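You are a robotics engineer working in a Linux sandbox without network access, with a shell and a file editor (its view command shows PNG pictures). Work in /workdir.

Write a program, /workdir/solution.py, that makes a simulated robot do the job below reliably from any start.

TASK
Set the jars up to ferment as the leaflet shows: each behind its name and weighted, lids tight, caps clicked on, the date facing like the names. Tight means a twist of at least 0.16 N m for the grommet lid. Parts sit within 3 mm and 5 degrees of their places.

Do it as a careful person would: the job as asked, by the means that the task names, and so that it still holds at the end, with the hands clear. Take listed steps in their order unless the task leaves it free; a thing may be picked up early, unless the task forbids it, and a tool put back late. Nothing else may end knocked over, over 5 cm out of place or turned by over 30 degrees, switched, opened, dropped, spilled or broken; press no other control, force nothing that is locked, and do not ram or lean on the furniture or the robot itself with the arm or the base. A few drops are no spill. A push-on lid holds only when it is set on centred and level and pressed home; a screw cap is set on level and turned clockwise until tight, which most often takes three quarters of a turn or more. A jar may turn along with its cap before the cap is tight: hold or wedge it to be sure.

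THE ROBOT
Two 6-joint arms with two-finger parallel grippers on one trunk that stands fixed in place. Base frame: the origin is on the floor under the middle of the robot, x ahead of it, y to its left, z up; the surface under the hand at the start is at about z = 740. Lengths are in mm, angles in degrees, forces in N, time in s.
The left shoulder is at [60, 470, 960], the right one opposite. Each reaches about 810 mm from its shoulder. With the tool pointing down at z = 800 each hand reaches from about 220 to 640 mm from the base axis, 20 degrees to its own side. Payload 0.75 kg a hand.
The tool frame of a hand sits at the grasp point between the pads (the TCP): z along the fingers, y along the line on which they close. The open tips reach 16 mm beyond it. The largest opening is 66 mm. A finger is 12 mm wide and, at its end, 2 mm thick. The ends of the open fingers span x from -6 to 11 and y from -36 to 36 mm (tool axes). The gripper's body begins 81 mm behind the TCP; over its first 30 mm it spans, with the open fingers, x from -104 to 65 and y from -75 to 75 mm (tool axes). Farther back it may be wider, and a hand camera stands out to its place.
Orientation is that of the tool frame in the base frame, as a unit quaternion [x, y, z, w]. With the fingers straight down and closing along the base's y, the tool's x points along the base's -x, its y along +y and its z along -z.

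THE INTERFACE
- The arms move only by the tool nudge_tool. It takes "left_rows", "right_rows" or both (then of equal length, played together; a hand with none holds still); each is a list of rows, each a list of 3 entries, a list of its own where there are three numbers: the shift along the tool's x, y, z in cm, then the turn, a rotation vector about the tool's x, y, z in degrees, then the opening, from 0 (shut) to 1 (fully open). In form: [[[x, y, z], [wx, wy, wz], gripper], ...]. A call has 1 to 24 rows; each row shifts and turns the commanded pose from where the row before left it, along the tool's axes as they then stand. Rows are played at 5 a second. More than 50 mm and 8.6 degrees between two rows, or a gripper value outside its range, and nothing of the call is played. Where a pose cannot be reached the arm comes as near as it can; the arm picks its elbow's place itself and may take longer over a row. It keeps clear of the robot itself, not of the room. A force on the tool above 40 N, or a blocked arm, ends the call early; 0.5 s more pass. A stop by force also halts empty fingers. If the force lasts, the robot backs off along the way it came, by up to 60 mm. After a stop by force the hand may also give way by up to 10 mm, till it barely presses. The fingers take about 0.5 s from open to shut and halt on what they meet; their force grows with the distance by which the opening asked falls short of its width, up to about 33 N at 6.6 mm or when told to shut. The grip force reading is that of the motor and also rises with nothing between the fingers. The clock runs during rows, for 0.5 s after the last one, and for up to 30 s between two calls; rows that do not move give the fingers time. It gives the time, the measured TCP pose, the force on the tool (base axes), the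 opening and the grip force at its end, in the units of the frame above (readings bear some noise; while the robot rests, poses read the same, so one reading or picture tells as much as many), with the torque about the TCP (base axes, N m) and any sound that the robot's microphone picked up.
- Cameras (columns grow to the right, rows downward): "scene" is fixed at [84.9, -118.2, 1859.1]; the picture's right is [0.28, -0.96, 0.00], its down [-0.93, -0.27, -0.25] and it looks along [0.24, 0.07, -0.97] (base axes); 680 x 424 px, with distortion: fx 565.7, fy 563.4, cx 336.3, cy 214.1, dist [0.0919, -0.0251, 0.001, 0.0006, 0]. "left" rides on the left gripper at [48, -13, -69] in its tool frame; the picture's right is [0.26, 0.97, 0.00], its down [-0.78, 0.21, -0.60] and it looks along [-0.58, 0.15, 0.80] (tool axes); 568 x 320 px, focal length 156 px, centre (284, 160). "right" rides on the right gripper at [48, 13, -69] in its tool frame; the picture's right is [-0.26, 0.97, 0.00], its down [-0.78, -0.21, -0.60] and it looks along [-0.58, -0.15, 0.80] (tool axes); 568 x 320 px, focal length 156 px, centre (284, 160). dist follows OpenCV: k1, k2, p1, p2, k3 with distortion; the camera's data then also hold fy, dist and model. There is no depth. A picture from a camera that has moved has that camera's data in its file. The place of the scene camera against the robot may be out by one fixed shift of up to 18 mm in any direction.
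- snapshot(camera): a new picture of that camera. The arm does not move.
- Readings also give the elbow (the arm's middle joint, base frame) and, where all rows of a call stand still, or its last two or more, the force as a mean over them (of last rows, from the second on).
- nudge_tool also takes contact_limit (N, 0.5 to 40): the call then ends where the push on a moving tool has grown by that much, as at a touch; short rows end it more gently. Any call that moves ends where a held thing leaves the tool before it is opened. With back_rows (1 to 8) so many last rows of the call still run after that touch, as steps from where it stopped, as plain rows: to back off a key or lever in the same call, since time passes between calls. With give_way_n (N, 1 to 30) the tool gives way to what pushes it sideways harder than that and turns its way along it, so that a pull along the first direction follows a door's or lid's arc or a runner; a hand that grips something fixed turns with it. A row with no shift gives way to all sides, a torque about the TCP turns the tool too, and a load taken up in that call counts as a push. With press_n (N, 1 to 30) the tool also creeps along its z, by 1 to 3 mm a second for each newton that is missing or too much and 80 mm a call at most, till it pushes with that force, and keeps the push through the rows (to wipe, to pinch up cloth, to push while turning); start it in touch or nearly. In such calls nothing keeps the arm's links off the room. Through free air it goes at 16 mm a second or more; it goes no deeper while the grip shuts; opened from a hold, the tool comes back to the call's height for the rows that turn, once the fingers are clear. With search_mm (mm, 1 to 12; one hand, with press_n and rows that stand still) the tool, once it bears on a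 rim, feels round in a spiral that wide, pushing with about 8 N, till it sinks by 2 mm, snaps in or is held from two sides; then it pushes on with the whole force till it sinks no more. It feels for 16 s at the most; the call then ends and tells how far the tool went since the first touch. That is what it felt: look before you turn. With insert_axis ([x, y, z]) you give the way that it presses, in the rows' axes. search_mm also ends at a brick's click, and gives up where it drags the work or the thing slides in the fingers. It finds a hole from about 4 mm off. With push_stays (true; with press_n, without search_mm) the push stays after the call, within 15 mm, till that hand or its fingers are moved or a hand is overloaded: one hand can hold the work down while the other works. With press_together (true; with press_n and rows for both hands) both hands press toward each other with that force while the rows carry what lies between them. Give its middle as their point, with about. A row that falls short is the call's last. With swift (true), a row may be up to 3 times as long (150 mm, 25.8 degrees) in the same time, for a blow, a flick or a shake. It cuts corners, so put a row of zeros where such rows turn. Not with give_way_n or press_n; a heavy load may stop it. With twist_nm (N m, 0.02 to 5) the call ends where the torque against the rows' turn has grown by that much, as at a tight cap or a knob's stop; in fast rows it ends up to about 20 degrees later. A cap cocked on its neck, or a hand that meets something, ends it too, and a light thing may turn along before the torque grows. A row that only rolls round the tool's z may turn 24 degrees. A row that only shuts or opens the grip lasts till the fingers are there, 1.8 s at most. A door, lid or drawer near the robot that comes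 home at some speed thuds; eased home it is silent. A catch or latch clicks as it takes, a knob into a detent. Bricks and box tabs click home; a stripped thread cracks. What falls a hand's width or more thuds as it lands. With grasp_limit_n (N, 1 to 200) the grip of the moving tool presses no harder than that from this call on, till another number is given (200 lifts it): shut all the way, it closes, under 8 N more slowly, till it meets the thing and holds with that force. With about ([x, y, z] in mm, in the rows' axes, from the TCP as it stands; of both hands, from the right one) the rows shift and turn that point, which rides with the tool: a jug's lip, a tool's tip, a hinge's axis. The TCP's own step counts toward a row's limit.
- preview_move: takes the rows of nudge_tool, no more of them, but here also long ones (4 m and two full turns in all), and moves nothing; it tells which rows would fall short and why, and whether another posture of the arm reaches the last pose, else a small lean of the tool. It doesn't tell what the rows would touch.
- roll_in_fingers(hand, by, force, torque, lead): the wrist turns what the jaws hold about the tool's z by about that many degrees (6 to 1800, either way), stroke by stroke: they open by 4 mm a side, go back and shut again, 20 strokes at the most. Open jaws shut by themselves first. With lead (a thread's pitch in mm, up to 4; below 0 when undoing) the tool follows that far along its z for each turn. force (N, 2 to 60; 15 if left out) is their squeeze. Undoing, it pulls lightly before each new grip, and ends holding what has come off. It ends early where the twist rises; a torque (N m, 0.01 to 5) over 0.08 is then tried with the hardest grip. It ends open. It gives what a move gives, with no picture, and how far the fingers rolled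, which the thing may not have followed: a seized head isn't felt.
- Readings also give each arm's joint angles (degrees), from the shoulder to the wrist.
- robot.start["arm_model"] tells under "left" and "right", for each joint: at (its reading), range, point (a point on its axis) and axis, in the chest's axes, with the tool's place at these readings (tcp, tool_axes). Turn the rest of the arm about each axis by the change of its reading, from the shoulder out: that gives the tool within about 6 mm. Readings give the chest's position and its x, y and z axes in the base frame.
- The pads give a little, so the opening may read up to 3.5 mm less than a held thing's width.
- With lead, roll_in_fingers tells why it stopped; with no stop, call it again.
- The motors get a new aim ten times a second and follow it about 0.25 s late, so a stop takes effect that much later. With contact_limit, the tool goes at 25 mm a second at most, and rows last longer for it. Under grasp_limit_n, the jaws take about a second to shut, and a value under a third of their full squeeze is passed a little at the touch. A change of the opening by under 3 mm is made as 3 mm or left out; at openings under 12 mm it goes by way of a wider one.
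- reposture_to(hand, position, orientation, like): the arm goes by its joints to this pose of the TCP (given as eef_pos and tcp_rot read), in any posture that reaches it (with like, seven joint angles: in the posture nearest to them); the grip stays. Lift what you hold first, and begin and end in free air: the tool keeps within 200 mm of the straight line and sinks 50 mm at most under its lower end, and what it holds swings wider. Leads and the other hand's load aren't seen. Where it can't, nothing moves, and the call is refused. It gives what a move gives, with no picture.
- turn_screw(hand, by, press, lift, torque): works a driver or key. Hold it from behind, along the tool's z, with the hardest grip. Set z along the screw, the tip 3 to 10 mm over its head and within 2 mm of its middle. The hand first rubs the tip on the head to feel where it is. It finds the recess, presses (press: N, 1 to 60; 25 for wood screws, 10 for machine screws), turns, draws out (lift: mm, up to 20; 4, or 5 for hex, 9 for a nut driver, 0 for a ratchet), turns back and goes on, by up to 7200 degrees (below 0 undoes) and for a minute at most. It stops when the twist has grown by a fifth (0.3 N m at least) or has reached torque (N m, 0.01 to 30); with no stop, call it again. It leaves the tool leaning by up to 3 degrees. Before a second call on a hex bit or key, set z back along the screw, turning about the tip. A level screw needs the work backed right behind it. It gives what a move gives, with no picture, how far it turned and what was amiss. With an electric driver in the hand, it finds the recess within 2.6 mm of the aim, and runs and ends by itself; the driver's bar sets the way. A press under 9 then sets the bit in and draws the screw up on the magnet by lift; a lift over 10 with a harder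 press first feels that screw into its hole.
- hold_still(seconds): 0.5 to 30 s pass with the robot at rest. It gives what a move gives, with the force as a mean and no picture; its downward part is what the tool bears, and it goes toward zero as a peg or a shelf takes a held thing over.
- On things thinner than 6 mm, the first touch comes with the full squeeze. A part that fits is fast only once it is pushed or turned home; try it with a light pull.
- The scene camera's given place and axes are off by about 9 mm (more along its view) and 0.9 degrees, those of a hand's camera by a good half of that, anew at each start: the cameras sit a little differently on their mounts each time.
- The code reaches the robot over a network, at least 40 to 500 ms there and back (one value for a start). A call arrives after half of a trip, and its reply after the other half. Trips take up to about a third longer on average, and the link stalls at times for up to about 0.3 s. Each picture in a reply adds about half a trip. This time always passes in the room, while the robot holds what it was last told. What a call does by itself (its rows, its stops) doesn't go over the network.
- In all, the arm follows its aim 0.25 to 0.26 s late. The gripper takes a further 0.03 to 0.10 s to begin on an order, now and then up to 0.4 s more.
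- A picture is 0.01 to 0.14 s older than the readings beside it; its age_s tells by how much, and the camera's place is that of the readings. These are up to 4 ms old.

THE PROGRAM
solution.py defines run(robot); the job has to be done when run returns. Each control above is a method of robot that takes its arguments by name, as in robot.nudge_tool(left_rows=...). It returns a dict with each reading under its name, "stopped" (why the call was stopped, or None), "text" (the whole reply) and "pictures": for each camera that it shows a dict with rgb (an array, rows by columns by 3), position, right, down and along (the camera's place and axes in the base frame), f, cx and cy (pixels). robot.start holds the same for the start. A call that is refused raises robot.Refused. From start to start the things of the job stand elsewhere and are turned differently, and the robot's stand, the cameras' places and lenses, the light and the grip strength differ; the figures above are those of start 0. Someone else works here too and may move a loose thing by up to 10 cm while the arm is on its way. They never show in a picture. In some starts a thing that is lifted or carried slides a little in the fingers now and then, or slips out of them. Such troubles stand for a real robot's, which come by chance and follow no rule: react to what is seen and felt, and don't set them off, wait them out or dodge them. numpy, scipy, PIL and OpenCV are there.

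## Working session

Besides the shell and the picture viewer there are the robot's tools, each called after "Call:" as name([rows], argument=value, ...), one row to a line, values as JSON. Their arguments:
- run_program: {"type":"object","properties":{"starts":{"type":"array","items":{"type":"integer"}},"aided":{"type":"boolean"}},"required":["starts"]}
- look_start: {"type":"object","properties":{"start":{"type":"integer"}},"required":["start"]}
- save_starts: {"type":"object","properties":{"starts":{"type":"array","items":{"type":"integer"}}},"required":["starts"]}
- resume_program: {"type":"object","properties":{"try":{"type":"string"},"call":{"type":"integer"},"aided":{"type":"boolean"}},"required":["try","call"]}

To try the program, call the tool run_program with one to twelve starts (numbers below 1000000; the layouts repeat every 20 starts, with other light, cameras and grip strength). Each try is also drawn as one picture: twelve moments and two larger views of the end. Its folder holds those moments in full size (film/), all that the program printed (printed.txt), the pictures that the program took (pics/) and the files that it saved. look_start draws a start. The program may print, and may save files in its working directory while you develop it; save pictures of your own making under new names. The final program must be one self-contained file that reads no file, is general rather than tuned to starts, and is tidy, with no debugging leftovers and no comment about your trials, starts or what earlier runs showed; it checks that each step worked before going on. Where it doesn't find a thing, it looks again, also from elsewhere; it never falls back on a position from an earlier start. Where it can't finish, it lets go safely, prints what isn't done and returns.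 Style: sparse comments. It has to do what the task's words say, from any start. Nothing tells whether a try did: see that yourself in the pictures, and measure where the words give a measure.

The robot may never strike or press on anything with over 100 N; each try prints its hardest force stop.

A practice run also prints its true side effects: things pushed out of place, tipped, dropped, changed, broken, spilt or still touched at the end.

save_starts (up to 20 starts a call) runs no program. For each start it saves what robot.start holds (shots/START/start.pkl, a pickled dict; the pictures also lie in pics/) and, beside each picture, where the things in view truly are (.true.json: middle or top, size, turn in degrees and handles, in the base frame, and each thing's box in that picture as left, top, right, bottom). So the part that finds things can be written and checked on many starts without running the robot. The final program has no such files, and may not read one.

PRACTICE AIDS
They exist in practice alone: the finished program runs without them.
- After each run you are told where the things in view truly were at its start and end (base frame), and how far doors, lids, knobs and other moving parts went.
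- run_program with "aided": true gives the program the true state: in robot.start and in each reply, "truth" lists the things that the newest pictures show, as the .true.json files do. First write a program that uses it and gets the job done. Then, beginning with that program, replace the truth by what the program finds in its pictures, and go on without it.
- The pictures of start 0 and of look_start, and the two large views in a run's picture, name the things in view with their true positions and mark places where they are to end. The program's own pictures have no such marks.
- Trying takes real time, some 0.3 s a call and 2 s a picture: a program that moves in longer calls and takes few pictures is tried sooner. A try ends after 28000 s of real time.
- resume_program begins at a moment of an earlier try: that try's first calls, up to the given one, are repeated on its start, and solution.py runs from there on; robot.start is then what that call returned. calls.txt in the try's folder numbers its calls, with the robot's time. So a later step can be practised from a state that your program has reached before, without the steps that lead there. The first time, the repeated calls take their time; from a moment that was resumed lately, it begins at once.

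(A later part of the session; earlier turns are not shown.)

View /workdir/view/t.png

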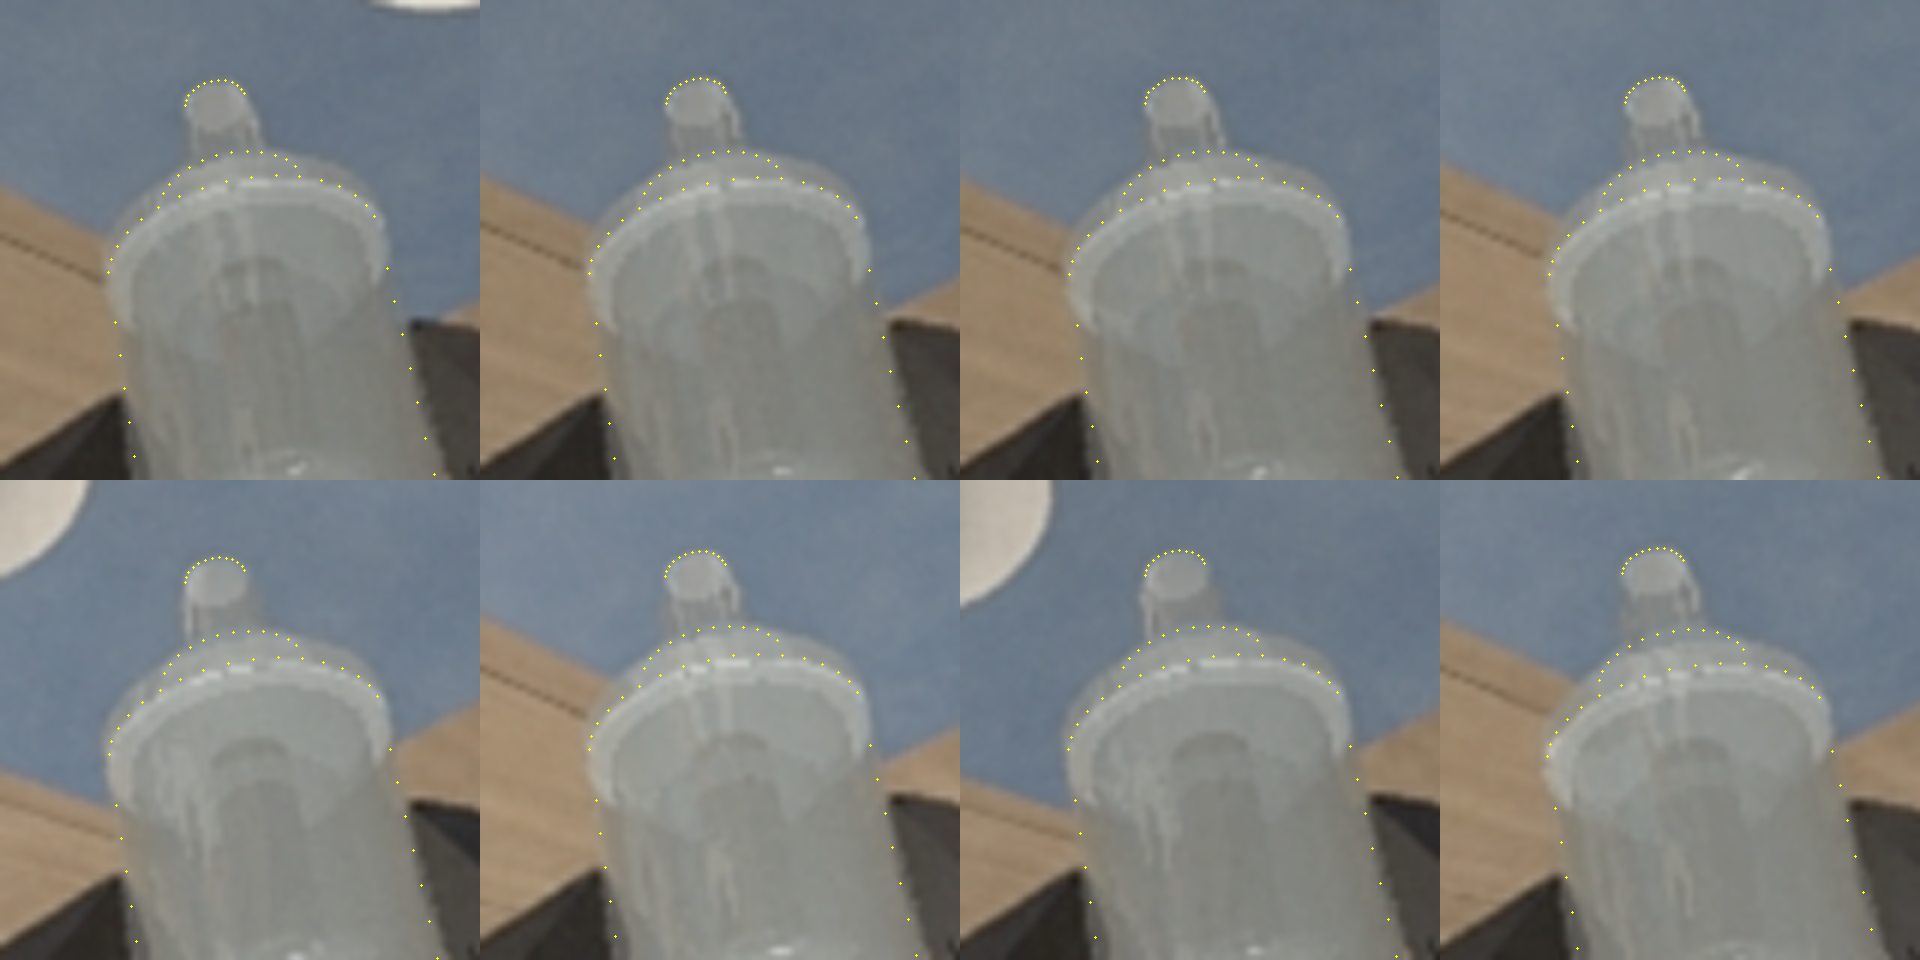

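```bash
cd /workdir; wc -l src/*.py; cat dev/build.sh
```

```text
   82 src/a_head.py
  215 src/b_arm.py
  284 src/c_view.py
  171 src/d_things.py
  112 src/da_find.py
  135 src/e_plan.py
  103 src/f_load.py
  187 src/g_scene.py
  265 src/h_job.py
   11 src/z_run.py
 1565 total
#!/bin/sh
# build.sh [dev files]: concatenates the sources into solution.py
cd /workdir && cat src/[a-y]*_*.py "$@" > solution.py && python -c "import ast;ast.parse(open('solution.py').read())"
```

```bash
cd /workdir; cat src/a_head.py src/b_arm.py
```

```text
"""Sets up the fermenting set in the leaflet's order: slate, jars, weights, lids, airlocks, caps."""
from contextlib import suppress
from dataclasses import dataclass, field, replace
from itertools import combinations, product

import cv2
import numpy as np
from scipy.optimize import least_squares, minimize
from scipy.spatial.transform import Rotation

X, Y, Z = np.eye(3)


class Trouble(Exception):
    """A step did not work."""


def turn(degrees):
    return cv2.Rodrigues(np.radians(np.asarray(degrees, float)))[0]


def turn_of(matrix):
    return Rotation.from_matrix(matrix).as_rotvec(degrees=True)


def norm(v):
    return float(np.linalg.norm(v))


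def unit(v):
    return v / (np.linalg.norm(v, axis=-1, keepdims=True) + 1e-12)


def wrap(degrees):
    return (degrees + 180) % 360 - 180


def heading(v):
    return float(np.degrees(np.arctan2(v[1], v[0])))


def at_height(p, z):
    return np.array([p[0], p[1], z], float)


def grid(xs, ys, zs):
    return np.stack(np.meshgrid(xs, ys, zs, indexing="ij"), axis=-1).reshape(-1, 3)


@dataclass
class Pose:
    p: np.ndarray
    R: np.ndarray = field(default_factory=lambda: np.eye(3))

    def __matmul__(self, other):
        if isinstance(other, Pose):
            return Pose(self.p + self.R @ other.p, self.R @ other.R)
        return self.p + np.asarray(other, float) @ self.R.T

    def inv(self):
        return Pose(-self.R.T @ self.p, self.R.T)

    def shifted(self, by):
        return Pose(self.p + by, self.R)

    def towards(self, other, part):
        return Pose(self.p + part * (other.p - self.p), turn(part * turn_of(other.R @ self.R.T)) @ self.R)

    @property
    def yaw(self):
        return heading(np.cross(self.R[:, 1], Z))

    @property
    def tilt(self):
        return float(np.degrees(np.arccos(np.clip(abs(self.R[2, 2]), 0, 1))))


def pointing(yaw, lean=0.0):
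    """Tool axes: fingers down, the camera looking towards `yaw`, the fingers leaning that way."""
    return turn(yaw * Z) @ turn((180 - lean) * Y)


UPPER_ARM, FOREARM, HAND = np.array([60.0, 0, 300]), 300.0, 199.7
ELBOW = 2
LOWEST = np.array([-172, -100, 22, -172, 8, -172])
HIGHEST = np.array([172, 67, 174, 172, 122, 172])
SAG = np.array([0, -0.135, -0.19, -0.8, -0.8, 0])  # degrees per N m
GIVE = np.array([1.0, 0.25, 0.3, 4, 1.5, 5.5])  # degrees per N m
FRICTION = np.array([0.25, 0.5, 0.5, 0.12, 0.2, 0.4])  # degrees
RUN_UP = np.array([0.35, 0.9, 0.7, 0.3, -0.8, 0.5])  # degrees, enough to set every joint sliding
MOUNTS = {"left": Pose(np.array([47.8, -12.5, -69.3]), turn([-31.15, -24.0, 72.4])),
          "right": Pose(np.array([47.9, 12.5, -70.0]), turn([-25.7, -33.37, 100.8]))}
OFFSET, BASE, MOUNT_TURN, MOUNT_SHIFT, LENS, FLEX = (slice(*s) for s in
                                                     ((0, 6), (6, 9), (9, 12), (12, 15), (15, 18), (18, 20)))
SPREAD = np.repeat([3, 8, 0.6, 6, 0.5, 0.04], [6, 3, 3, 3, 3, 2])
WIDEST = 66.0
PAD, TIPS = np.array([0.0, 0, 11]), np.array([2.0, 0, 16.8])


class Arm:
    """One arm. Poses are true ones; `errors` holds how they differ from the motors' readings."""

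    def __init__(self, robot, name):
        self.robot, self.name = robot, name
        self.side = 1 if name == "left" else -1
        self.shoulder = np.add(robot.start["chest position"], robot.start["arm_model"][name]["point"][1])
        self.errors = np.zeros(len(SPREAD))
        self.grip = WIDEST
        self.trim, self.drag = np.array([0, 0.7, 0.6, -0.4, 0.2, 0]), np.zeros(6)
        self.push = np.zeros(3)
        self.sightings, self.snapped = [], False
        self.read(robot.start)
        self.aim, self.command = self.q.copy(), self.q.copy()

    def chain(self, q):
        s = self.side
        upper = turn(-s * q[0] * Z) @ turn(q[1] * Y)
        fore = upper @ turn((q[2] - 90) * Y)
        rolled = fore @ turn(-s * q[3] * X)
        hand = rolled @ turn(q[4] * Y) @ turn(-s * q[5] * X) @ turn(90 * Y)
        elbow = self.shoulder + upper @ UPPER_ARM
        wrist = elbow + FOREARM * fore[:, 0]
        axes = np.array([-s * Z, upper[:, 1], upper[:, 1], -s * fore[:, 0], rolled[:, 1], -s * hand[:, 2]])
        points = np.array([self.shoulder, self.shoulder, elbow, wrist, wrist, wrist])
        return Pose(wrist + HAND * hand[:, 2], hand), axes, points

    def solve(self, pose):
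        w = pose.p - HAND * pose.R[:, 2] - self.shoulder
        a, b, d = norm(UPPER_ARM), FOREARM, norm(w)
        crank = np.degrees(np.arctan2(UPPER_ARM[0], UPPER_ARM[2]))
        at_shoulder, at_elbow = np.degrees(np.arccos(np.clip(
            [(a * a + d * d - b * b) / (2 * a * d), (a * a + b * b - d * d) / (2 * a * b)], -1, 1)))
        lift = np.degrees(np.arctan2(np.hypot(w[0], w[1]), w[2])) - at_shoulder - crank
        bend = 180 - at_elbow + crank
        m = (turn(heading(w) * Z) @ turn((lift + bend - 90) * Y)).T @ pose.R @ turn(-90 * Y)
        wrist = np.degrees([np.arctan2(m[1, 0], -m[2, 0]), np.arccos(np.clip(m[0, 0], -1, 1)),
                            np.arctan2(m[0, 1], m[0, 2])])
        return np.array([-self.side * heading(w), lift, bend, -self.side * wrist[0], wrist[1], -self.side * wrist[2]])

    def gravity(self, q):
        tool, axes, points = self.chain(q)
        shoulder, elbow, wrist = points[1:4]
        torque = np.zeros(6)
        for joints, mass, centre in ((2, 0.8, (shoulder + elbow) / 2), (3, 0.75, (elbow + wrist) / 2),
                                     (5, 0.9, wrist + 0.45 * (tool.p - wrist))):
            arm = centre - points[:joints]
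            torque[:joints] += 9.81e-3 * mass * (arm[:, 0] * axes[:joints, 1] - arm[:, 1] * axes[:joints, 0])
        return torque

    def offsets(self, q, errors):
        off = errors[OFFSET].copy()
        off[1:3] += errors[FLEX] * (self.gravity(q)[1:3] - [8, 3.7])
        return off

    def tool_at(self, q, errors=None):
        errors = self.errors if errors is None else errors
        return self.chain(q + self.offsets(q, errors))[0].shifted(errors[BASE])

    def joints_at(self, pose):
        q = self.solve(pose.shifted(-self.errors[BASE]))
        return q - self.offsets(q, self.errors)

    def joints_for(self, pose, spare=0.0):
        """Joint values for the pose, drawn in towards the shoulder till the elbow is bent well enough."""
        q, least = self.joints_at(pose), LOWEST[ELBOW] + spare
        while q[ELBOW] < least:
            pose = pose.shifted((0.3 + 0.15 * (least - q[ELBOW])) * unit(at_height(self.shoulder - pose.p, 0)))
            q = self.joints_at(pose)
        return q

    def within_reach(self, pose, spare=0.0):
        return self.tool_at(self.joints_for(pose, spare))

    def mount(self, errors=None):
        errors = self.errors if errors is None else errors
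        nominal = MOUNTS[self.name]
        return Pose(nominal.p + errors[MOUNT_SHIFT], turn(errors[MOUNT_TURN]) @ nominal.R)

    def reaches(self, pose, spare=0.0):
        q = self.joints_at(pose)
        return bool(np.all(q > LOWEST + spare) and np.all(q < HIGHEST - spare))

    @property
    def tool(self):
        return self.tool_at(self.q)

    def read(self, reply):
        def get(key):
            return reply[f"{self.name}_{key}"]
        self.q = self.solve(Pose(np.array(get("eef_pos")), Rotation.from_quat(get("tcp_rot")).as_matrix()))
        self.opening = get("opening")
        self.force = np.array(reply.get(f"{self.name}_mean force", get("contact_force")))
        self.torque = np.array(get("wrist_torque"))
        self.snapped |= "snap" in reply.get("text", "")
        return reply

    def play(self, commands):
        """Plays joint commands as rows of nudge_tool."""
        path = [self.command]
        for command in commands:
            step = self.chain(path[-1])[0].inv() @ self.chain(command)[0]
            parts = int(max(norm(step.p) / 42, norm(turn_of(step.R)) / 7.8)) + 1
            path += list(np.linspace(path[-1], command, parts + 1)[1:])
        for first in range(1, len(path), 24):
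            part = path[first - 1:first + 24]
            poses = [self.chain(command)[0] for command in part]
            steps = [a.inv() @ b for a, b in zip(poses, poses[1:])]
            rows = [[(step.p / 10).tolist(), turn_of(step.R).tolist(), self.grip / WIDEST] for step in steps]
            try:
                reply = self.read(self.robot.nudge_tool(**{self.name + "_rows": rows}))
            except self.robot.Refused as refusal:
                raise Trouble(str(refusal)) from refusal
            self.command = part[-1]
            if reply["stopped"] or "out of reach" in reply["text"]:
                self.push = np.zeros(3)
                self.relax()
                self.command = self.q.copy() if reply["stopped"] else self.command_for(self.q)
                raise Trouble(reply["stopped"] or f"the {self.name} arm cannot get there")

    def command_for(self, q):
        tool, axes, points = self.chain(q)
        torque = np.sum(axes * np.cross(tool @ PAD - points, self.push), axis=1) / 1000
        return q + SAG * self.gravity(q) + GIVE * torque + self.drag + self.trim

    def commands_for(self, path):
        """Commands that make the joints follow a path in spite of their sag and friction."""
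        commands = []
        for q in path:
            self.drag = np.clip(self.drag + 5 * (q - self.aim), -FRICTION, FRICTION)
            self.aim = q
            commands.append(self.command_for(q))
        return commands

    def follow(self, path, rest=0):
        self.play(self.commands_for(path + path[-1:] * rest))

    def relax(self):
        """From the next command on, aims at where the arm is."""
        self.aim, self.drag = self.q.copy(), np.zeros(6)

    def line(self, start, goal, speed):
        rows = int(max(norm(goal.p - start.p) * 5 / speed, norm(turn_of(goal.R @ start.R.T)) / 6.5)) + 1
        return [self.joints_for(start.towards(goal, k / rows)) for k in range(1, rows + 1)]

    def sweep(self, start, end):
        """Joint values from `start` to `end`, eased at both ends."""
        shift = self.chain(start)[0].inv() @ self.chain(end)[0]
        rows = int(max(norm(shift.p) / 28, norm(turn_of(shift.R)) / 5.5, max(abs(end - start)) / 7)) + 1
        parts = np.arange(1, rows + 1) / rows
        return [start + (part - np.sin(2 * np.pi * part) / 12) * (end - start) for part in parts]

    @property
    def goal(self):
        return self.tool_at(self.aim)

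    def move(self, *goals, speed=190, rest=0):
        path, start = [], self.goal
        for goal in goals:
            path += self.line(start, goal, speed)
            start = goal
        self.follow(path, rest)

    def press(self, force, rest=1):
        """Brings the push of the fingers to `force`, where they are aimed."""
        commands = []
        for self.push in np.linspace(self.push, force, int(norm(force - self.push) / 2.5) + 2)[1:]:
            commands.append(self.command_for(self.aim))
        self.play(commands + commands[-1:] * rest)

    def fingers(self, opening):
        self.grip = opening
        self.play([self.command] * 3)

    def learn(self, gain, most):
        """Trims the commands by a part of what the joints fall short."""
        self.trim = np.clip(self.trim + np.clip(gain * (self.aim - self.q), -most, most), -3, 3)

    def settle(self, goal, within, point=PAD, tries=4):
        """Comes down on `goal` again and again, till `point` of the tool is near its place, above all sideways."""
        q, sideways = self.joints_for(goal), unit(np.cross(Z, goal.p - self.shoulder))
        for k in range(tries):
            self.follow([q - RUN_UP * part for part in (1, 1, 0.65, 0.3, 0)])
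            miss = self.tool @ point - self.goal @ point
            self.learn(max(0.85 / (1 + 0.7 * k), 0.3), 2)
            if abs(miss @ sideways) < within and norm(miss) < within + 2:
                break
        self.drag[[0, 3, 5]] = 0

    def look(self):
        picture = self.robot.snapshot(camera=self.name)["pictures"][self.name]
        axes = Rotation.from_matrix(np.array([picture[k] for k in ("right", "down", "along")]).T).as_matrix()
        camera = Pose(np.array(picture["position"], float), axes)
        self.sightings.append((self.chain(self.q)[0].inv() @ camera).p)
        given = Pose(np.median(self.sightings, axis=0), MOUNTS[self.name].R)
        return View(self, picture, self.solve(camera @ given.inv()), self.opening)
```

```bash
cd /workdir; cat src/c_view.py src/d_things.py
```

```text
MAT_Z, CADDY_Z = 754.0, 790.0
POCKETS = np.array([[0, 100.0, 0], [0, 0, 0], [0, -100, 0]])
SLOT = np.array([45.0, -50, 0])
TABLE = grid(range(180, 640, 8), range(-600, 520, 8), [MAT_Z])
FINGER = np.array([[5.3, 0, 16.8], [-1.5, 0, 16.8], [-23.9, 6.2, -46], [17.6, 22.8, -30], [8.5, 2.2, 16]])
KNUCKLE = np.array([[17, 2, -14], [29, 5, -36], [33, 7, -52], [33, 38, -52], [28, 36, -36], [-24, 6, -62],
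                    [-24, 40, -62]])


@dataclass
class Outline:
    """Points on edges, the edges' directions there, and which side is the outer one."""
    points: np.ndarray
    along: np.ndarray
    out: np.ndarray

    def __add__(self, other):
        return Outline(*(np.vstack([getattr(self, k), getattr(other, k)]) for k in ("points", "along", "out")))

    def __getitem__(self, keep):
        return Outline(self.points[keep], self.along[keep], self.out[keep])

    def moved(self, pose):
        return Outline(pose @ self.points, self.along @ pose.R.T, self.out @ pose.R.T)

    def flipped(self):
        return Outline(self.points, self.along, -self.out)


NOTHING = Outline(*np.zeros((3, 0, 3)))


def segment(a, b, out, count, margin=0.08):
    a, b = np.array(a, float), np.array(b, float)
    points = a + np.linspace(margin, 1 - margin, count)[:, None] * (b - a)
    return Outline(points, np.tile(unit(b - a), (count, 1)), np.tile(unit(np.array(out, float)), (count, 1)))


def circle(radius, centre, count=36):
    angles = np.arange(count) * 2 * np.pi / count
    out = np.stack([np.cos(angles), np.sin(angles), 0 * angles], axis=1)
    return Outline(radius * out + centre, np.cross(Z, out), out)


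def rectangle(centre, half_x, half_y, count_x, count_y, margin=0.08):
    return sum((segment(centre + s * a - b, centre + s * a + b, s * a, count, margin) for s in (1, -1)
                for a, b, count in ((half_x * X, half_y * Y, count_y), (half_y * Y, half_x * X, count_x))), NOTHING)


def finger_outline(opening):
    outline = NOTHING
    for side in (1, -1):
        near, far, root, back, tip = (FINGER + opening / 2 * Y) * [1, side, 1]
        middle = (near + far + root + back) / 4
        outline += segment(near, far, Z - side * Y, 4, 0.2)
        outline += segment(far, root, (far + root) / 2 - middle, 16, 0.05)
        outline += segment(tip, tip + 0.85 * (back - tip), (tip + back) / 2 - middle, 10, 0.1)
    return outline


CADDY_BORDER = rectangle(8 * X, 52, 150, 12, 30)
CADDY_TOP = sum((circle(29, pocket).flipped() for pocket in POCKETS), CADDY_BORDER)
SLOT_RIM = rectangle(SLOT, 3.4, 25.6, 2, 8, 0.15).flipped()


def sample(image, uv):
    """The image's values at any array of pixel positions."""
    flat = np.clip(uv.reshape(-1, 2), -9, 9999).astype(np.float32)
    flat = np.pad(flat, ((0, -len(flat) % 256), (0, 0))).reshape(-1, 256, 2)
    values = cv2.remap(np.asarray(image, np.float32), flat, None, cv2.INTER_LINEAR, borderMode=cv2.BORDER_REPLICATE)
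    return values.reshape(-1, *image.shape[2:])[:uv.size // 2].reshape(uv.shape[:-1] + image.shape[2:])


def blur(image, sigma):
    return cv2.GaussianBlur(np.asarray(image, np.float32), (0, 0), sigma)


class View:
    """A picture of a hand's camera."""

    def __init__(self, arm, picture, q, opening):
        self.arm, self.q, self.opening = arm, q, opening
        self.rgb = np.asarray(picture["rgb"], np.float32)
        self.lens = np.array([picture["f"], picture["cx"] - 0.5, picture["cy"] - 0.5])
        self.smooth = blur(self.rgb, 0.6)
        self.log = np.log(self.smooth + 12)
        self.grain = 1 + np.median(np.linalg.norm(np.diff(self.smooth[:120], axis=1), axis=2))
        self.update()

    def update(self):
        self.tool = self.arm.tool_at(self.q)
        self.camera = self.tool @ self.arm.mount()
        self.hidden = np.zeros(self.rgb.shape[:2], np.uint8)
        for side in (1, -1):
            for part in (FINGER, np.vstack([FINGER[2:4], KNUCKLE])):
                self.cover(self.hidden, self.tool @ ((part + self.opening / 2 * Y) * [1, side, 1]))
        self.hidden = cv2.dilate(self.hidden, np.ones((5, 5)))
        self.hidden[[0, 1, -2, -1]] = self.hidden[:, [0, 1, -2, -1]] = 1

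    def project(self, points, camera=None, errors=None):
        camera = camera or self.camera
        lens = self.lens + (self.arm.errors if errors is None else errors)[LENS]
        local = (points - camera.p) @ camera.R
        return lens[0] * local[..., :2] / np.maximum(local[..., 2:], 3) + lens[1:]

    def colours(self, points, normal=Z, steepness=0.55):
        """The logarithms of the colours at points of a surface; NaN where it isn't well in sight."""
        uv, rays = self.project(points), unit(points - self.camera.p)
        seen = (sample(self.hidden, uv) == 0) & (rays @ normal < -steepness) & (rays @ self.camera.R[:, 2] > 0.2)
        return np.where(seen[..., None], sample(self.log, uv), np.nan)

    def cover(self, mask, points):
        hull = cv2.convexHull(np.clip(self.project(points), -3000, 3000).round().astype(np.int32))
        cv2.fillConvexPoly(mask, hull, 1)
        return mask

    def trace(self, outline, camera=None):
        """Where an outline lies in the picture, and its outward normals there."""
        uv = self.project(outline.points, camera)
        along = unit(self.project(outline.points + 0.1 * outline.along, camera) - uv)
        normal = along[..., ::-1] * [1, -1]
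        out = self.project(outline.points + 0.1 * outline.out, camera) - uv
        return uv, normal * np.sign(np.sum(normal * out, axis=-1, keepdims=True))

    def contrast(self, uv, normal):
        return np.linalg.norm(sample(self.smooth, uv + 0.7 * normal) - sample(self.smooth, uv - 0.7 * normal), axis=-1)

    def edges(self, image, outline, reach, least, camera=None, hidden=None):
        """The strongest drop of `image` across each point of the outline, within `reach` pixels."""
        uv, normal = self.trace(outline, camera)
        steps = np.arange(-reach - 1.5, reach + 1.51, 0.25)
        probes = uv[:, None] + steps[None, :, None] * normal[:, None]
        profile = sample(image, probes)
        drop = profile[:, :-8] - profile[:, 8:]
        best = drop.argmax(axis=1)
        inner = np.clip(best, 2, drop.shape[1] - 3)
        before, peak, after = (drop[np.arange(len(uv)), inner + k] for k in (-2, 0, 2))
        offset = steps[inner + 4] + 0.25 * (before - after) / np.minimum(before - 2 * peak + after, -1e-9)
        covered = sample(self.hidden if hidden is None else hidden, probes).max(axis=1) > 0
        return uv + offset[:, None] * normal, normal, (best == inner) & (peak > least) & ~covered, ~covered

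    def mat_colour(self):
        """That of the bluest large part of the table. Other colours are judged against it."""
        colours = self.colours(TABLE, Z, 0.3)
        colours = colours[np.isfinite(colours[:, 0])]
        warm = colours[:, 0] - colours[:, 2]
        return np.median(colours[warm < np.percentile(warm, 10) + 0.12], axis=0)

    def warmth(self):
        """+1 on wood, -1 on the mat, 0 where the fingers are."""
        colours = self.log - self.mat_colour()
        return np.clip((colours[..., 0] - colours[..., 2] - 0.27) / 0.15, -1, 1) * (1 - self.hidden)


def caddy_pose(values):
    return Pose(at_height(values, CADDY_Z), turn(values[2] * Z))


def spot_caddy(view):
    """Rough x, y and yaw of the caddy: a long wooden top with the mat all round it."""
    cell, corner = 4, np.array([50, -550])
    x, y = np.meshgrid(*(c + cell * np.arange(n) for c, n in zip(corner, (170, 275))), indexing="ij")
    plan = sample(view.warmth(), view.project(np.stack([x, y, 0 * x + CADDY_Z], axis=-1))).astype(np.float32)
    found = []
    for yaw in range(-30, 31, 4):
        u, v = np.meshgrid(*[cell * np.arange(-48, 49)] * 2, indexing="ij")
        local = np.stack([u, v, 0 * u], axis=-1) @ turn(yaw * Z) - 8 * X
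        depth = np.maximum(abs(local[..., 0]) - 52, abs(local[..., 1]) - 150)
        inside, around = depth < -4, (depth > 4) & (depth < 32)
        score = cv2.filter2D(plan, -1, (inside / inside.sum() - around / around.sum()).astype(np.float32),
                             borderType=cv2.BORDER_CONSTANT)
        k = np.unravel_index(score.argmax(), score.shape)
        found.append((score[k], x[k], y[k], yaw))
    score, *values = max(found)
    return np.array(values, float) if score > 0.9 else None


def nudged(camera, by):
    return Pose(camera.p + 3 * by[3:], turn(by[:3]) @ camera.R)


def match_caddy(view, caddy):
    """The caddy's edges in a view whose camera is known only roughly."""
    top = CADDY_TOP.moved(caddy)
    wood = view.warmth() > 0.5
    if wood.sum() < 500:
        return None
    red = view.log[..., 0]
    under = view.cover(np.zeros_like(view.hidden), caddy @ CADDY_BORDER.points) > 0
    level = np.percentile(red[wood & under] if (wood & under).sum() > 200 else red[wood], 70)
    bright = ((wood & (red > level - 0.2)) - 0.5) * (1 - view.hidden)
    by = np.zeros(6)
    for sigma, depth in ((6, 12), (3, 6), (1.5, 3)):
        smooth = blur(bright, sigma) * (1 - view.hidden)

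        def misfit(v):
            inner, outer = (sample(smooth, view.project(top.points + s * depth * top.out, nudged(view.camera, v)))
                            for s in (-1, 1))
            return np.sum(outer - inner) + 0.05 * v @ v
        by = minimize(misfit, by, method="Powell", options=dict(xtol=0.05, ftol=1e-3)).x
    top = (CADDY_TOP + SLOT_RIM).moved(caddy)
    for reach in (5, 3, 2):
        uv, normal, good, free = view.edges(view.rgb[..., 0] ** 1.5, top, reach, 250, nudged(view.camera, by))

        def misses(v):
            return np.sum((view.project(top.points, nudged(view.camera, v)) - uv) * normal, axis=1)[good]
        by = least_squares(lambda v: np.r_[misses(v), 0.01 * v], by, loss="soft_l1", f_scale=0.3).x
    if good.sum() < 60 or good.sum() < 0.7 * free.sum() or np.median(abs(misses(by))) > 0.4:
        return None
    return (CADDY_TOP + SLOT_RIM).points[good], uv[good], normal[good]


def match_fingers(arm, views):
    """Finds the camera's place on its mount roughly, from the dark fingers."""
    outline = finger_outline(views[0].opening)
    light = np.max([view.log.max(axis=2) for view in views], axis=0)
    light = np.clip(light, *np.percentile(light, [15, 45]))
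    nominal, shift = MOUNTS[arm.name], np.zeros(3)
    for sigma in (9, 5, 2.5, 1.2):
        smooth = blur(light, sigma)

        def misfit(v):
            uv, normal = views[0].trace(outline, nominal.shifted(v))
            return np.mean(sample(smooth, uv - sigma * normal) - sample(smooth, uv + sigma * normal)) + 1e-5 * v @ v
        shift = minimize(misfit, shift, method="Powell", options=dict(xtol=0.05, ftol=1e-4)).x
    arm.errors[MOUNT_SHIFT] = shift


def calibration_poses(arm, caddy):
    for turned, lean, distance, along in ((0, 10, 190, 20), (-45, 20, 125, 60), (55, 0, 135, 80),
                                          (10, -15, 130, 70), (85, 20, 150, 30), (0, 30, 140, -30)):
        for nearer in range(0, 200, 20):
            target = caddy @ [8, arm.side * (along + nearer), 0]
            axes = pointing(heading(target - arm.shoulder) + arm.side * turned, lean)
            pose = Pose(target - axes @ [25, 0, distance], axes)
            if arm.reaches(pose, 6):
                yield pose
                break


def calibrate(arm, views, matches, caddy):
    """Fits the arm's errors, and the caddy's x, y and yaw, to the edges of the caddy and the fingers."""
    count = len(SPREAD)
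    values, fingers = np.r_[arm.errors, caddy], []
    for view in views:
        outline = finger_outline(view.opening)
        uv, normal, good, _ = view.edges(-blur(view.rgb.max(axis=2), 0.6), outline, 3, 20, arm.mount(), 0 * view.hidden)
        fingers.append((outline.points[good], uv[good], normal[good]))

    def misses(v):
        errors, mount = v[:count], arm.mount(v[:count])
        parts = []
        for view, match, (points, uv, normal) in zip(views, matches, fingers):
            parts.append(np.sum((view.project(points, mount, errors) - uv) * normal, axis=1) / 0.5)
            if match:
                points, uv, normal = match
                seen = view.project(caddy_pose(v[count:]) @ points, arm.tool_at(view.q, errors) @ mount, errors)
                parts.append(np.sum((seen - uv) * normal, axis=1) / 0.4)
        return np.concatenate(parts)

    def with_priors(v):
        return np.r_[misses(v), v[:count] / SPREAD, (v[count:] - caddy) / [40, 40, 8]]
    values = least_squares(with_priors, values).x
    values = least_squares(with_priors, values, loss="soft_l1").x
    arm.errors = values[:count]
    for view in views:
        view.update()
    return values[count:]




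def unite(arms, caddies):
    """Turns and shifts the frames of the arms, as little as may be, till both see the caddy at one place."""
    def errors_for(common):
        for arm, own in zip(arms, caddies):
            errors, change = arm.errors.copy(), caddy_pose(common) @ caddy_pose(own).inv()
            errors[0] -= arm.side * (common[2] - own[2])
            errors[BASE] = change @ (arm.shoulder + errors[BASE]) - arm.shoulder
            yield errors
    common = least_squares(lambda v: np.ravel(list(errors_for(v)) / SPREAD), caddies[0]).x
    for arm, errors in zip(arms, list(errors_for(common))):
        arm.errors = errors
    return caddy_pose(common)
@dataclass(eq=False)
class Kind:
    name: str
    radius: float
    height: float
    width: float  # the fingers' opening when they hold it
    gap: float  # their opening round it
    pads: float  # the height at which they take it
    lift: float  # frees it from its stand
    lean: float  # the most that the hand leans to fit it
    seat: float  # the height of its foot when it is set in
    depth: float  # how far it has gone in by then
    weight: float = 0.0
    tips: int = 18  # the most that it is taken to tip in the fingers
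    stands_alone: bool = True

    @property
    def tall(self):
        return self.height > 50

    @property
    def headroom(self):
        return self.depth + 16


SLATE = Kind("slate", 25, 70, 49, 66, 42, 44, 35, 764, 26, weight=0.4, stands_alone=False)
JAR = Kind("jar", 28, 100, 55, 66, 68, 48, 20, 764, 26, weight=2.5)
WEIGHT = Kind("weight", 19, 22, 12, 21, 17, 34, 15, 840, 24, weight=0.3, tips=0)
LID = Kind("lid", 28, 27, 54, 66, 9, 34, 0, 858.3, 5.7)
AIRLOCK = Kind("airlock", 16, 66, 30.5, 50, 46, 36, 50, 864.8, 14.5, stands_alone=False)
CAP = Kind("cap", 19, 12, 37, 56, 8, 24, 15, 924.8, 6, tips=8)
TIGHT_Z, PITCH = 851.8, 4.0


@dataclass(eq=False)
class Thing:
    kind: Kind
    pose: Pose  # of the middle of its foot
    hue: float = 0.0
    place: int = None  # the pocket that a jar belongs in

    def __str__(self):
        return self.kind.name

    @property
    def block(self):
        if self.kind is SLATE:
            return Block(self.pose, 3, 25, 0, self.pose.p[2] + SLATE.height)
        return Block(self.pose, 0, 0, self.kind.radius, self.pose.p[2] + self.kind.height)


@dataclass
class Block:
    """An upright obstacle: a rectangle with a round border, up to a height."""
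    pose: Pose
    half_x: float
    half_y: float
    radius: float
    top: float

    def distance(self, points):
        local = abs((points - self.pose.p) @ self.pose.R)[..., :2] - [self.half_x, self.half_y]
        aside = np.linalg.norm(np.maximum(local, 0), axis=-1) + np.minimum(local.max(axis=-1), 0) - self.radius
        return np.maximum(aside, points[..., 2] - self.top)


def ring(radius, z, eye=None, half=0):
    """A level circle; with `half` 1 or -1, the half that faces the eye or the other one."""
    outline = circle(radius, z * Z, int(24 + radius))
    return outline[half * np.sum(outline.out * (eye - outline.points), axis=1) >= 0] if half else outline


def wall(radius, low, high, eye):
    """The sides of an upright cylinder's silhouette."""
    outline, away = NOTHING, norm(eye[:2])
    for side in (1, -1) if away > 1.2 * radius else ():
        out = turn((heading(eye) + side * np.degrees(np.arccos(radius / away))) * Z)[:, 0]
        outline += segment(radius * out + low * Z, radius * out + high * Z, out, int((high - low) / 4))
    return outline


def slab(half_x, half_y, low, high, eye):
    """The edges of a box that border on faces which the eye sees."""
    outline, half, middle = NOTHING, np.array([half_x, half_y, (high - low) / 2]), (high + low) / 2 * Z
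    for k, (a, b) in enumerate(((Y, Z), (X, Z), (X, Y))):
        for u, v in ((a, b), (a, -b), (-a, b), (-a, -b)):
            centre, along = middle + (u + v) * half, np.eye(3)[k] * half
            if u @ (eye - centre) > 0 or v @ (eye - centre) > 0:
                outline += segment(centre - along, centre + along, u + v, int(half[k] / 2) + 2, 0.15)
    return outline


def outline_of(kind, eye, lifted=False):
    if kind is SLATE:
        edges = slab(3, 25, 0, 70, eye)
        return edges[lifted | (edges.points[:, 2] > 27)]
    if kind is JAR:
        return ring(25.25, 76.2) + ring(21.45, 100.35) + ring(24.55, 100.35) + wall(28, 40, 80, eye)
    if kind is WEIGHT:
        return ring(18.75, 9) + ring(6.8, 9.3, eye, 1)
    if kind is LID:
        grommet = ring(10.35, 26.55, eye, -1) + ring(10.3, 15.8, eye, 1) + wall(10.4, 17, 26, eye) + ring(5.3, 26.55)
        return ring(27.9, 15, eye, -1) + ring(28.05, 0.6, eye, 1) + grommet
    if kind is AIRLOCK:
        cup = ring(15.8, 66.4) + ring(13.35, 66.4) + ring(15.8, 22.7, eye, 1) + wall(15.75, 25, 64, eye)
        below = ring(8.7, 14, eye, 1) + (ring(STEM, 0, eye, 1) if lifted else NOTHING)
        at_cup = below.points + (eye - below.points) * (22.7 - below.points[:, 2:]) / (eye[2] - below.points[:, 2:])
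        return cup + below[np.hypot(*at_cup.T[:2]) > 17]
    return ring(18.6, 12.1, eye, -1) + ring(17.95, 12.6, eye, 1) + ring(18.5, 1.6, eye, 1)


def displaced(pose, by):
    """`pose` shifted by by[:3] and turned by by[3:], in its own axes."""
    return pose @ Pose(by[:3], turn(by[3:]))


def agreement(view, points, normal, hidden):
    """How well the points of an outline, or of many placings of it, lie on the picture's edges."""
    uv = view.project(points)
    free, strength = sample(hidden, uv) == 0, view.contrast(uv, normal)
    return np.sum(free * strength / (strength + 3 * view.grain), axis=-1) / (free.sum(axis=-1) + 0.2 * len(normal))


def search(view, outline, reach, hidden):
    """The level shift, within `reach`, that lays an outline best on the picture's edges."""
    best, normal = np.zeros(3), view.trace(outline)[1]
    pixel = norm(outline.points.mean(axis=0) - view.camera.p) / view.lens[0]
    for step, reach in ((1.2 * pixel, reach), (0.4 * pixel, 1.3 * pixel)):
        steps = step * np.arange(-int(reach / step), int(reach / step) + 1)
        shifts = best + grid(steps, steps, [0])
        best = shifts[np.argmax(agreement(view, outline.points + shifts[:, None], normal, hidden))]
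    return best


def fit(view, outline, pose, spread, hidden, about=None):
    """Fits the pose of an outline to the edges near it. Gives the pose and the part of the outline that was met."""
    about = Pose(outline.points.mean(axis=0) if about is None else about)
    centre, local, by = pose @ about, outline.moved(about.inv()), np.zeros(6)
    steps, spread = np.arange(-2, 2.01, 0.25), np.array(spread, float)
    for width in (1.5, 1.0, 0.8):
        uv, normal = view.trace(local.moved(displaced(centre, by)))
        probes = uv[:, None] + steps[None, :, None] * normal[:, None]
        strength = view.contrast(probes, normal[:, None])
        peaks = (strength[:, 1:-1] >= strength[:, :-2]) & (strength[:, 1:-1] > strength[:, 2:])
        best = np.argmax(peaks * strength[:, 1:-1] * np.exp(-0.5 * (steps[1:-1] / width) ** 2), axis=1)
        before, peak, after = (strength[np.arange(len(uv)), best + k] for k in range(3))
        offset = steps[best + 1] + 0.125 * (before - after) / np.minimum(before - 2 * peak + after, -1e-9)
        free = sample(hidden, probes).max(axis=1) == 0
        good = free & peaks.any(axis=1) & (peak > 2.5 * view.grain)
        found, trust = uv + offset[:, None] * normal, peak / (peak + 4 * view.grain)

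        def misses(v):
            return np.sum((view.project(displaced(centre, v) @ local.points) - found) * normal, axis=1)
        by = spread * least_squares(lambda v: np.r_[(trust * misses(v * spread))[good] / 0.4, v], by / (spread + 1e-9),
                                    loss="soft_l1", max_nfev=12).x
    met = good & (abs(misses(by)) < 0.6)
    return displaced(centre, by) @ about.inv(), met.sum() / max(free.sum(), 0.35 * len(uv))


def bulk(kind):
    if kind is SLATE:
        return grid([-4, 4], [-26, 26], [-1, 71])
    levels = {LID: (0, 17), WEIGHT: (0, 9), AIRLOCK: (22, 67)}.get(kind, (0, kind.height))
    return np.vstack([circle(kind.radius + 1.5, z * Z).points for z in levels] + [circle(6, 0 * Z).points])


def sight(view, outline, pose, reach, hidden, yaw=0.0):
    """The pose of a standing thing that is known to within `reach`, and how much of its outline was met."""
    pose = pose.shifted(search(view, outline.moved(pose), reach, hidden))
    found, met = fit(view, outline, pose, [3, 3, 0.7, 0, 0, yaw], hidden)
    return Pose(at_height(found.p, pose.p[2]), found.R), met
```

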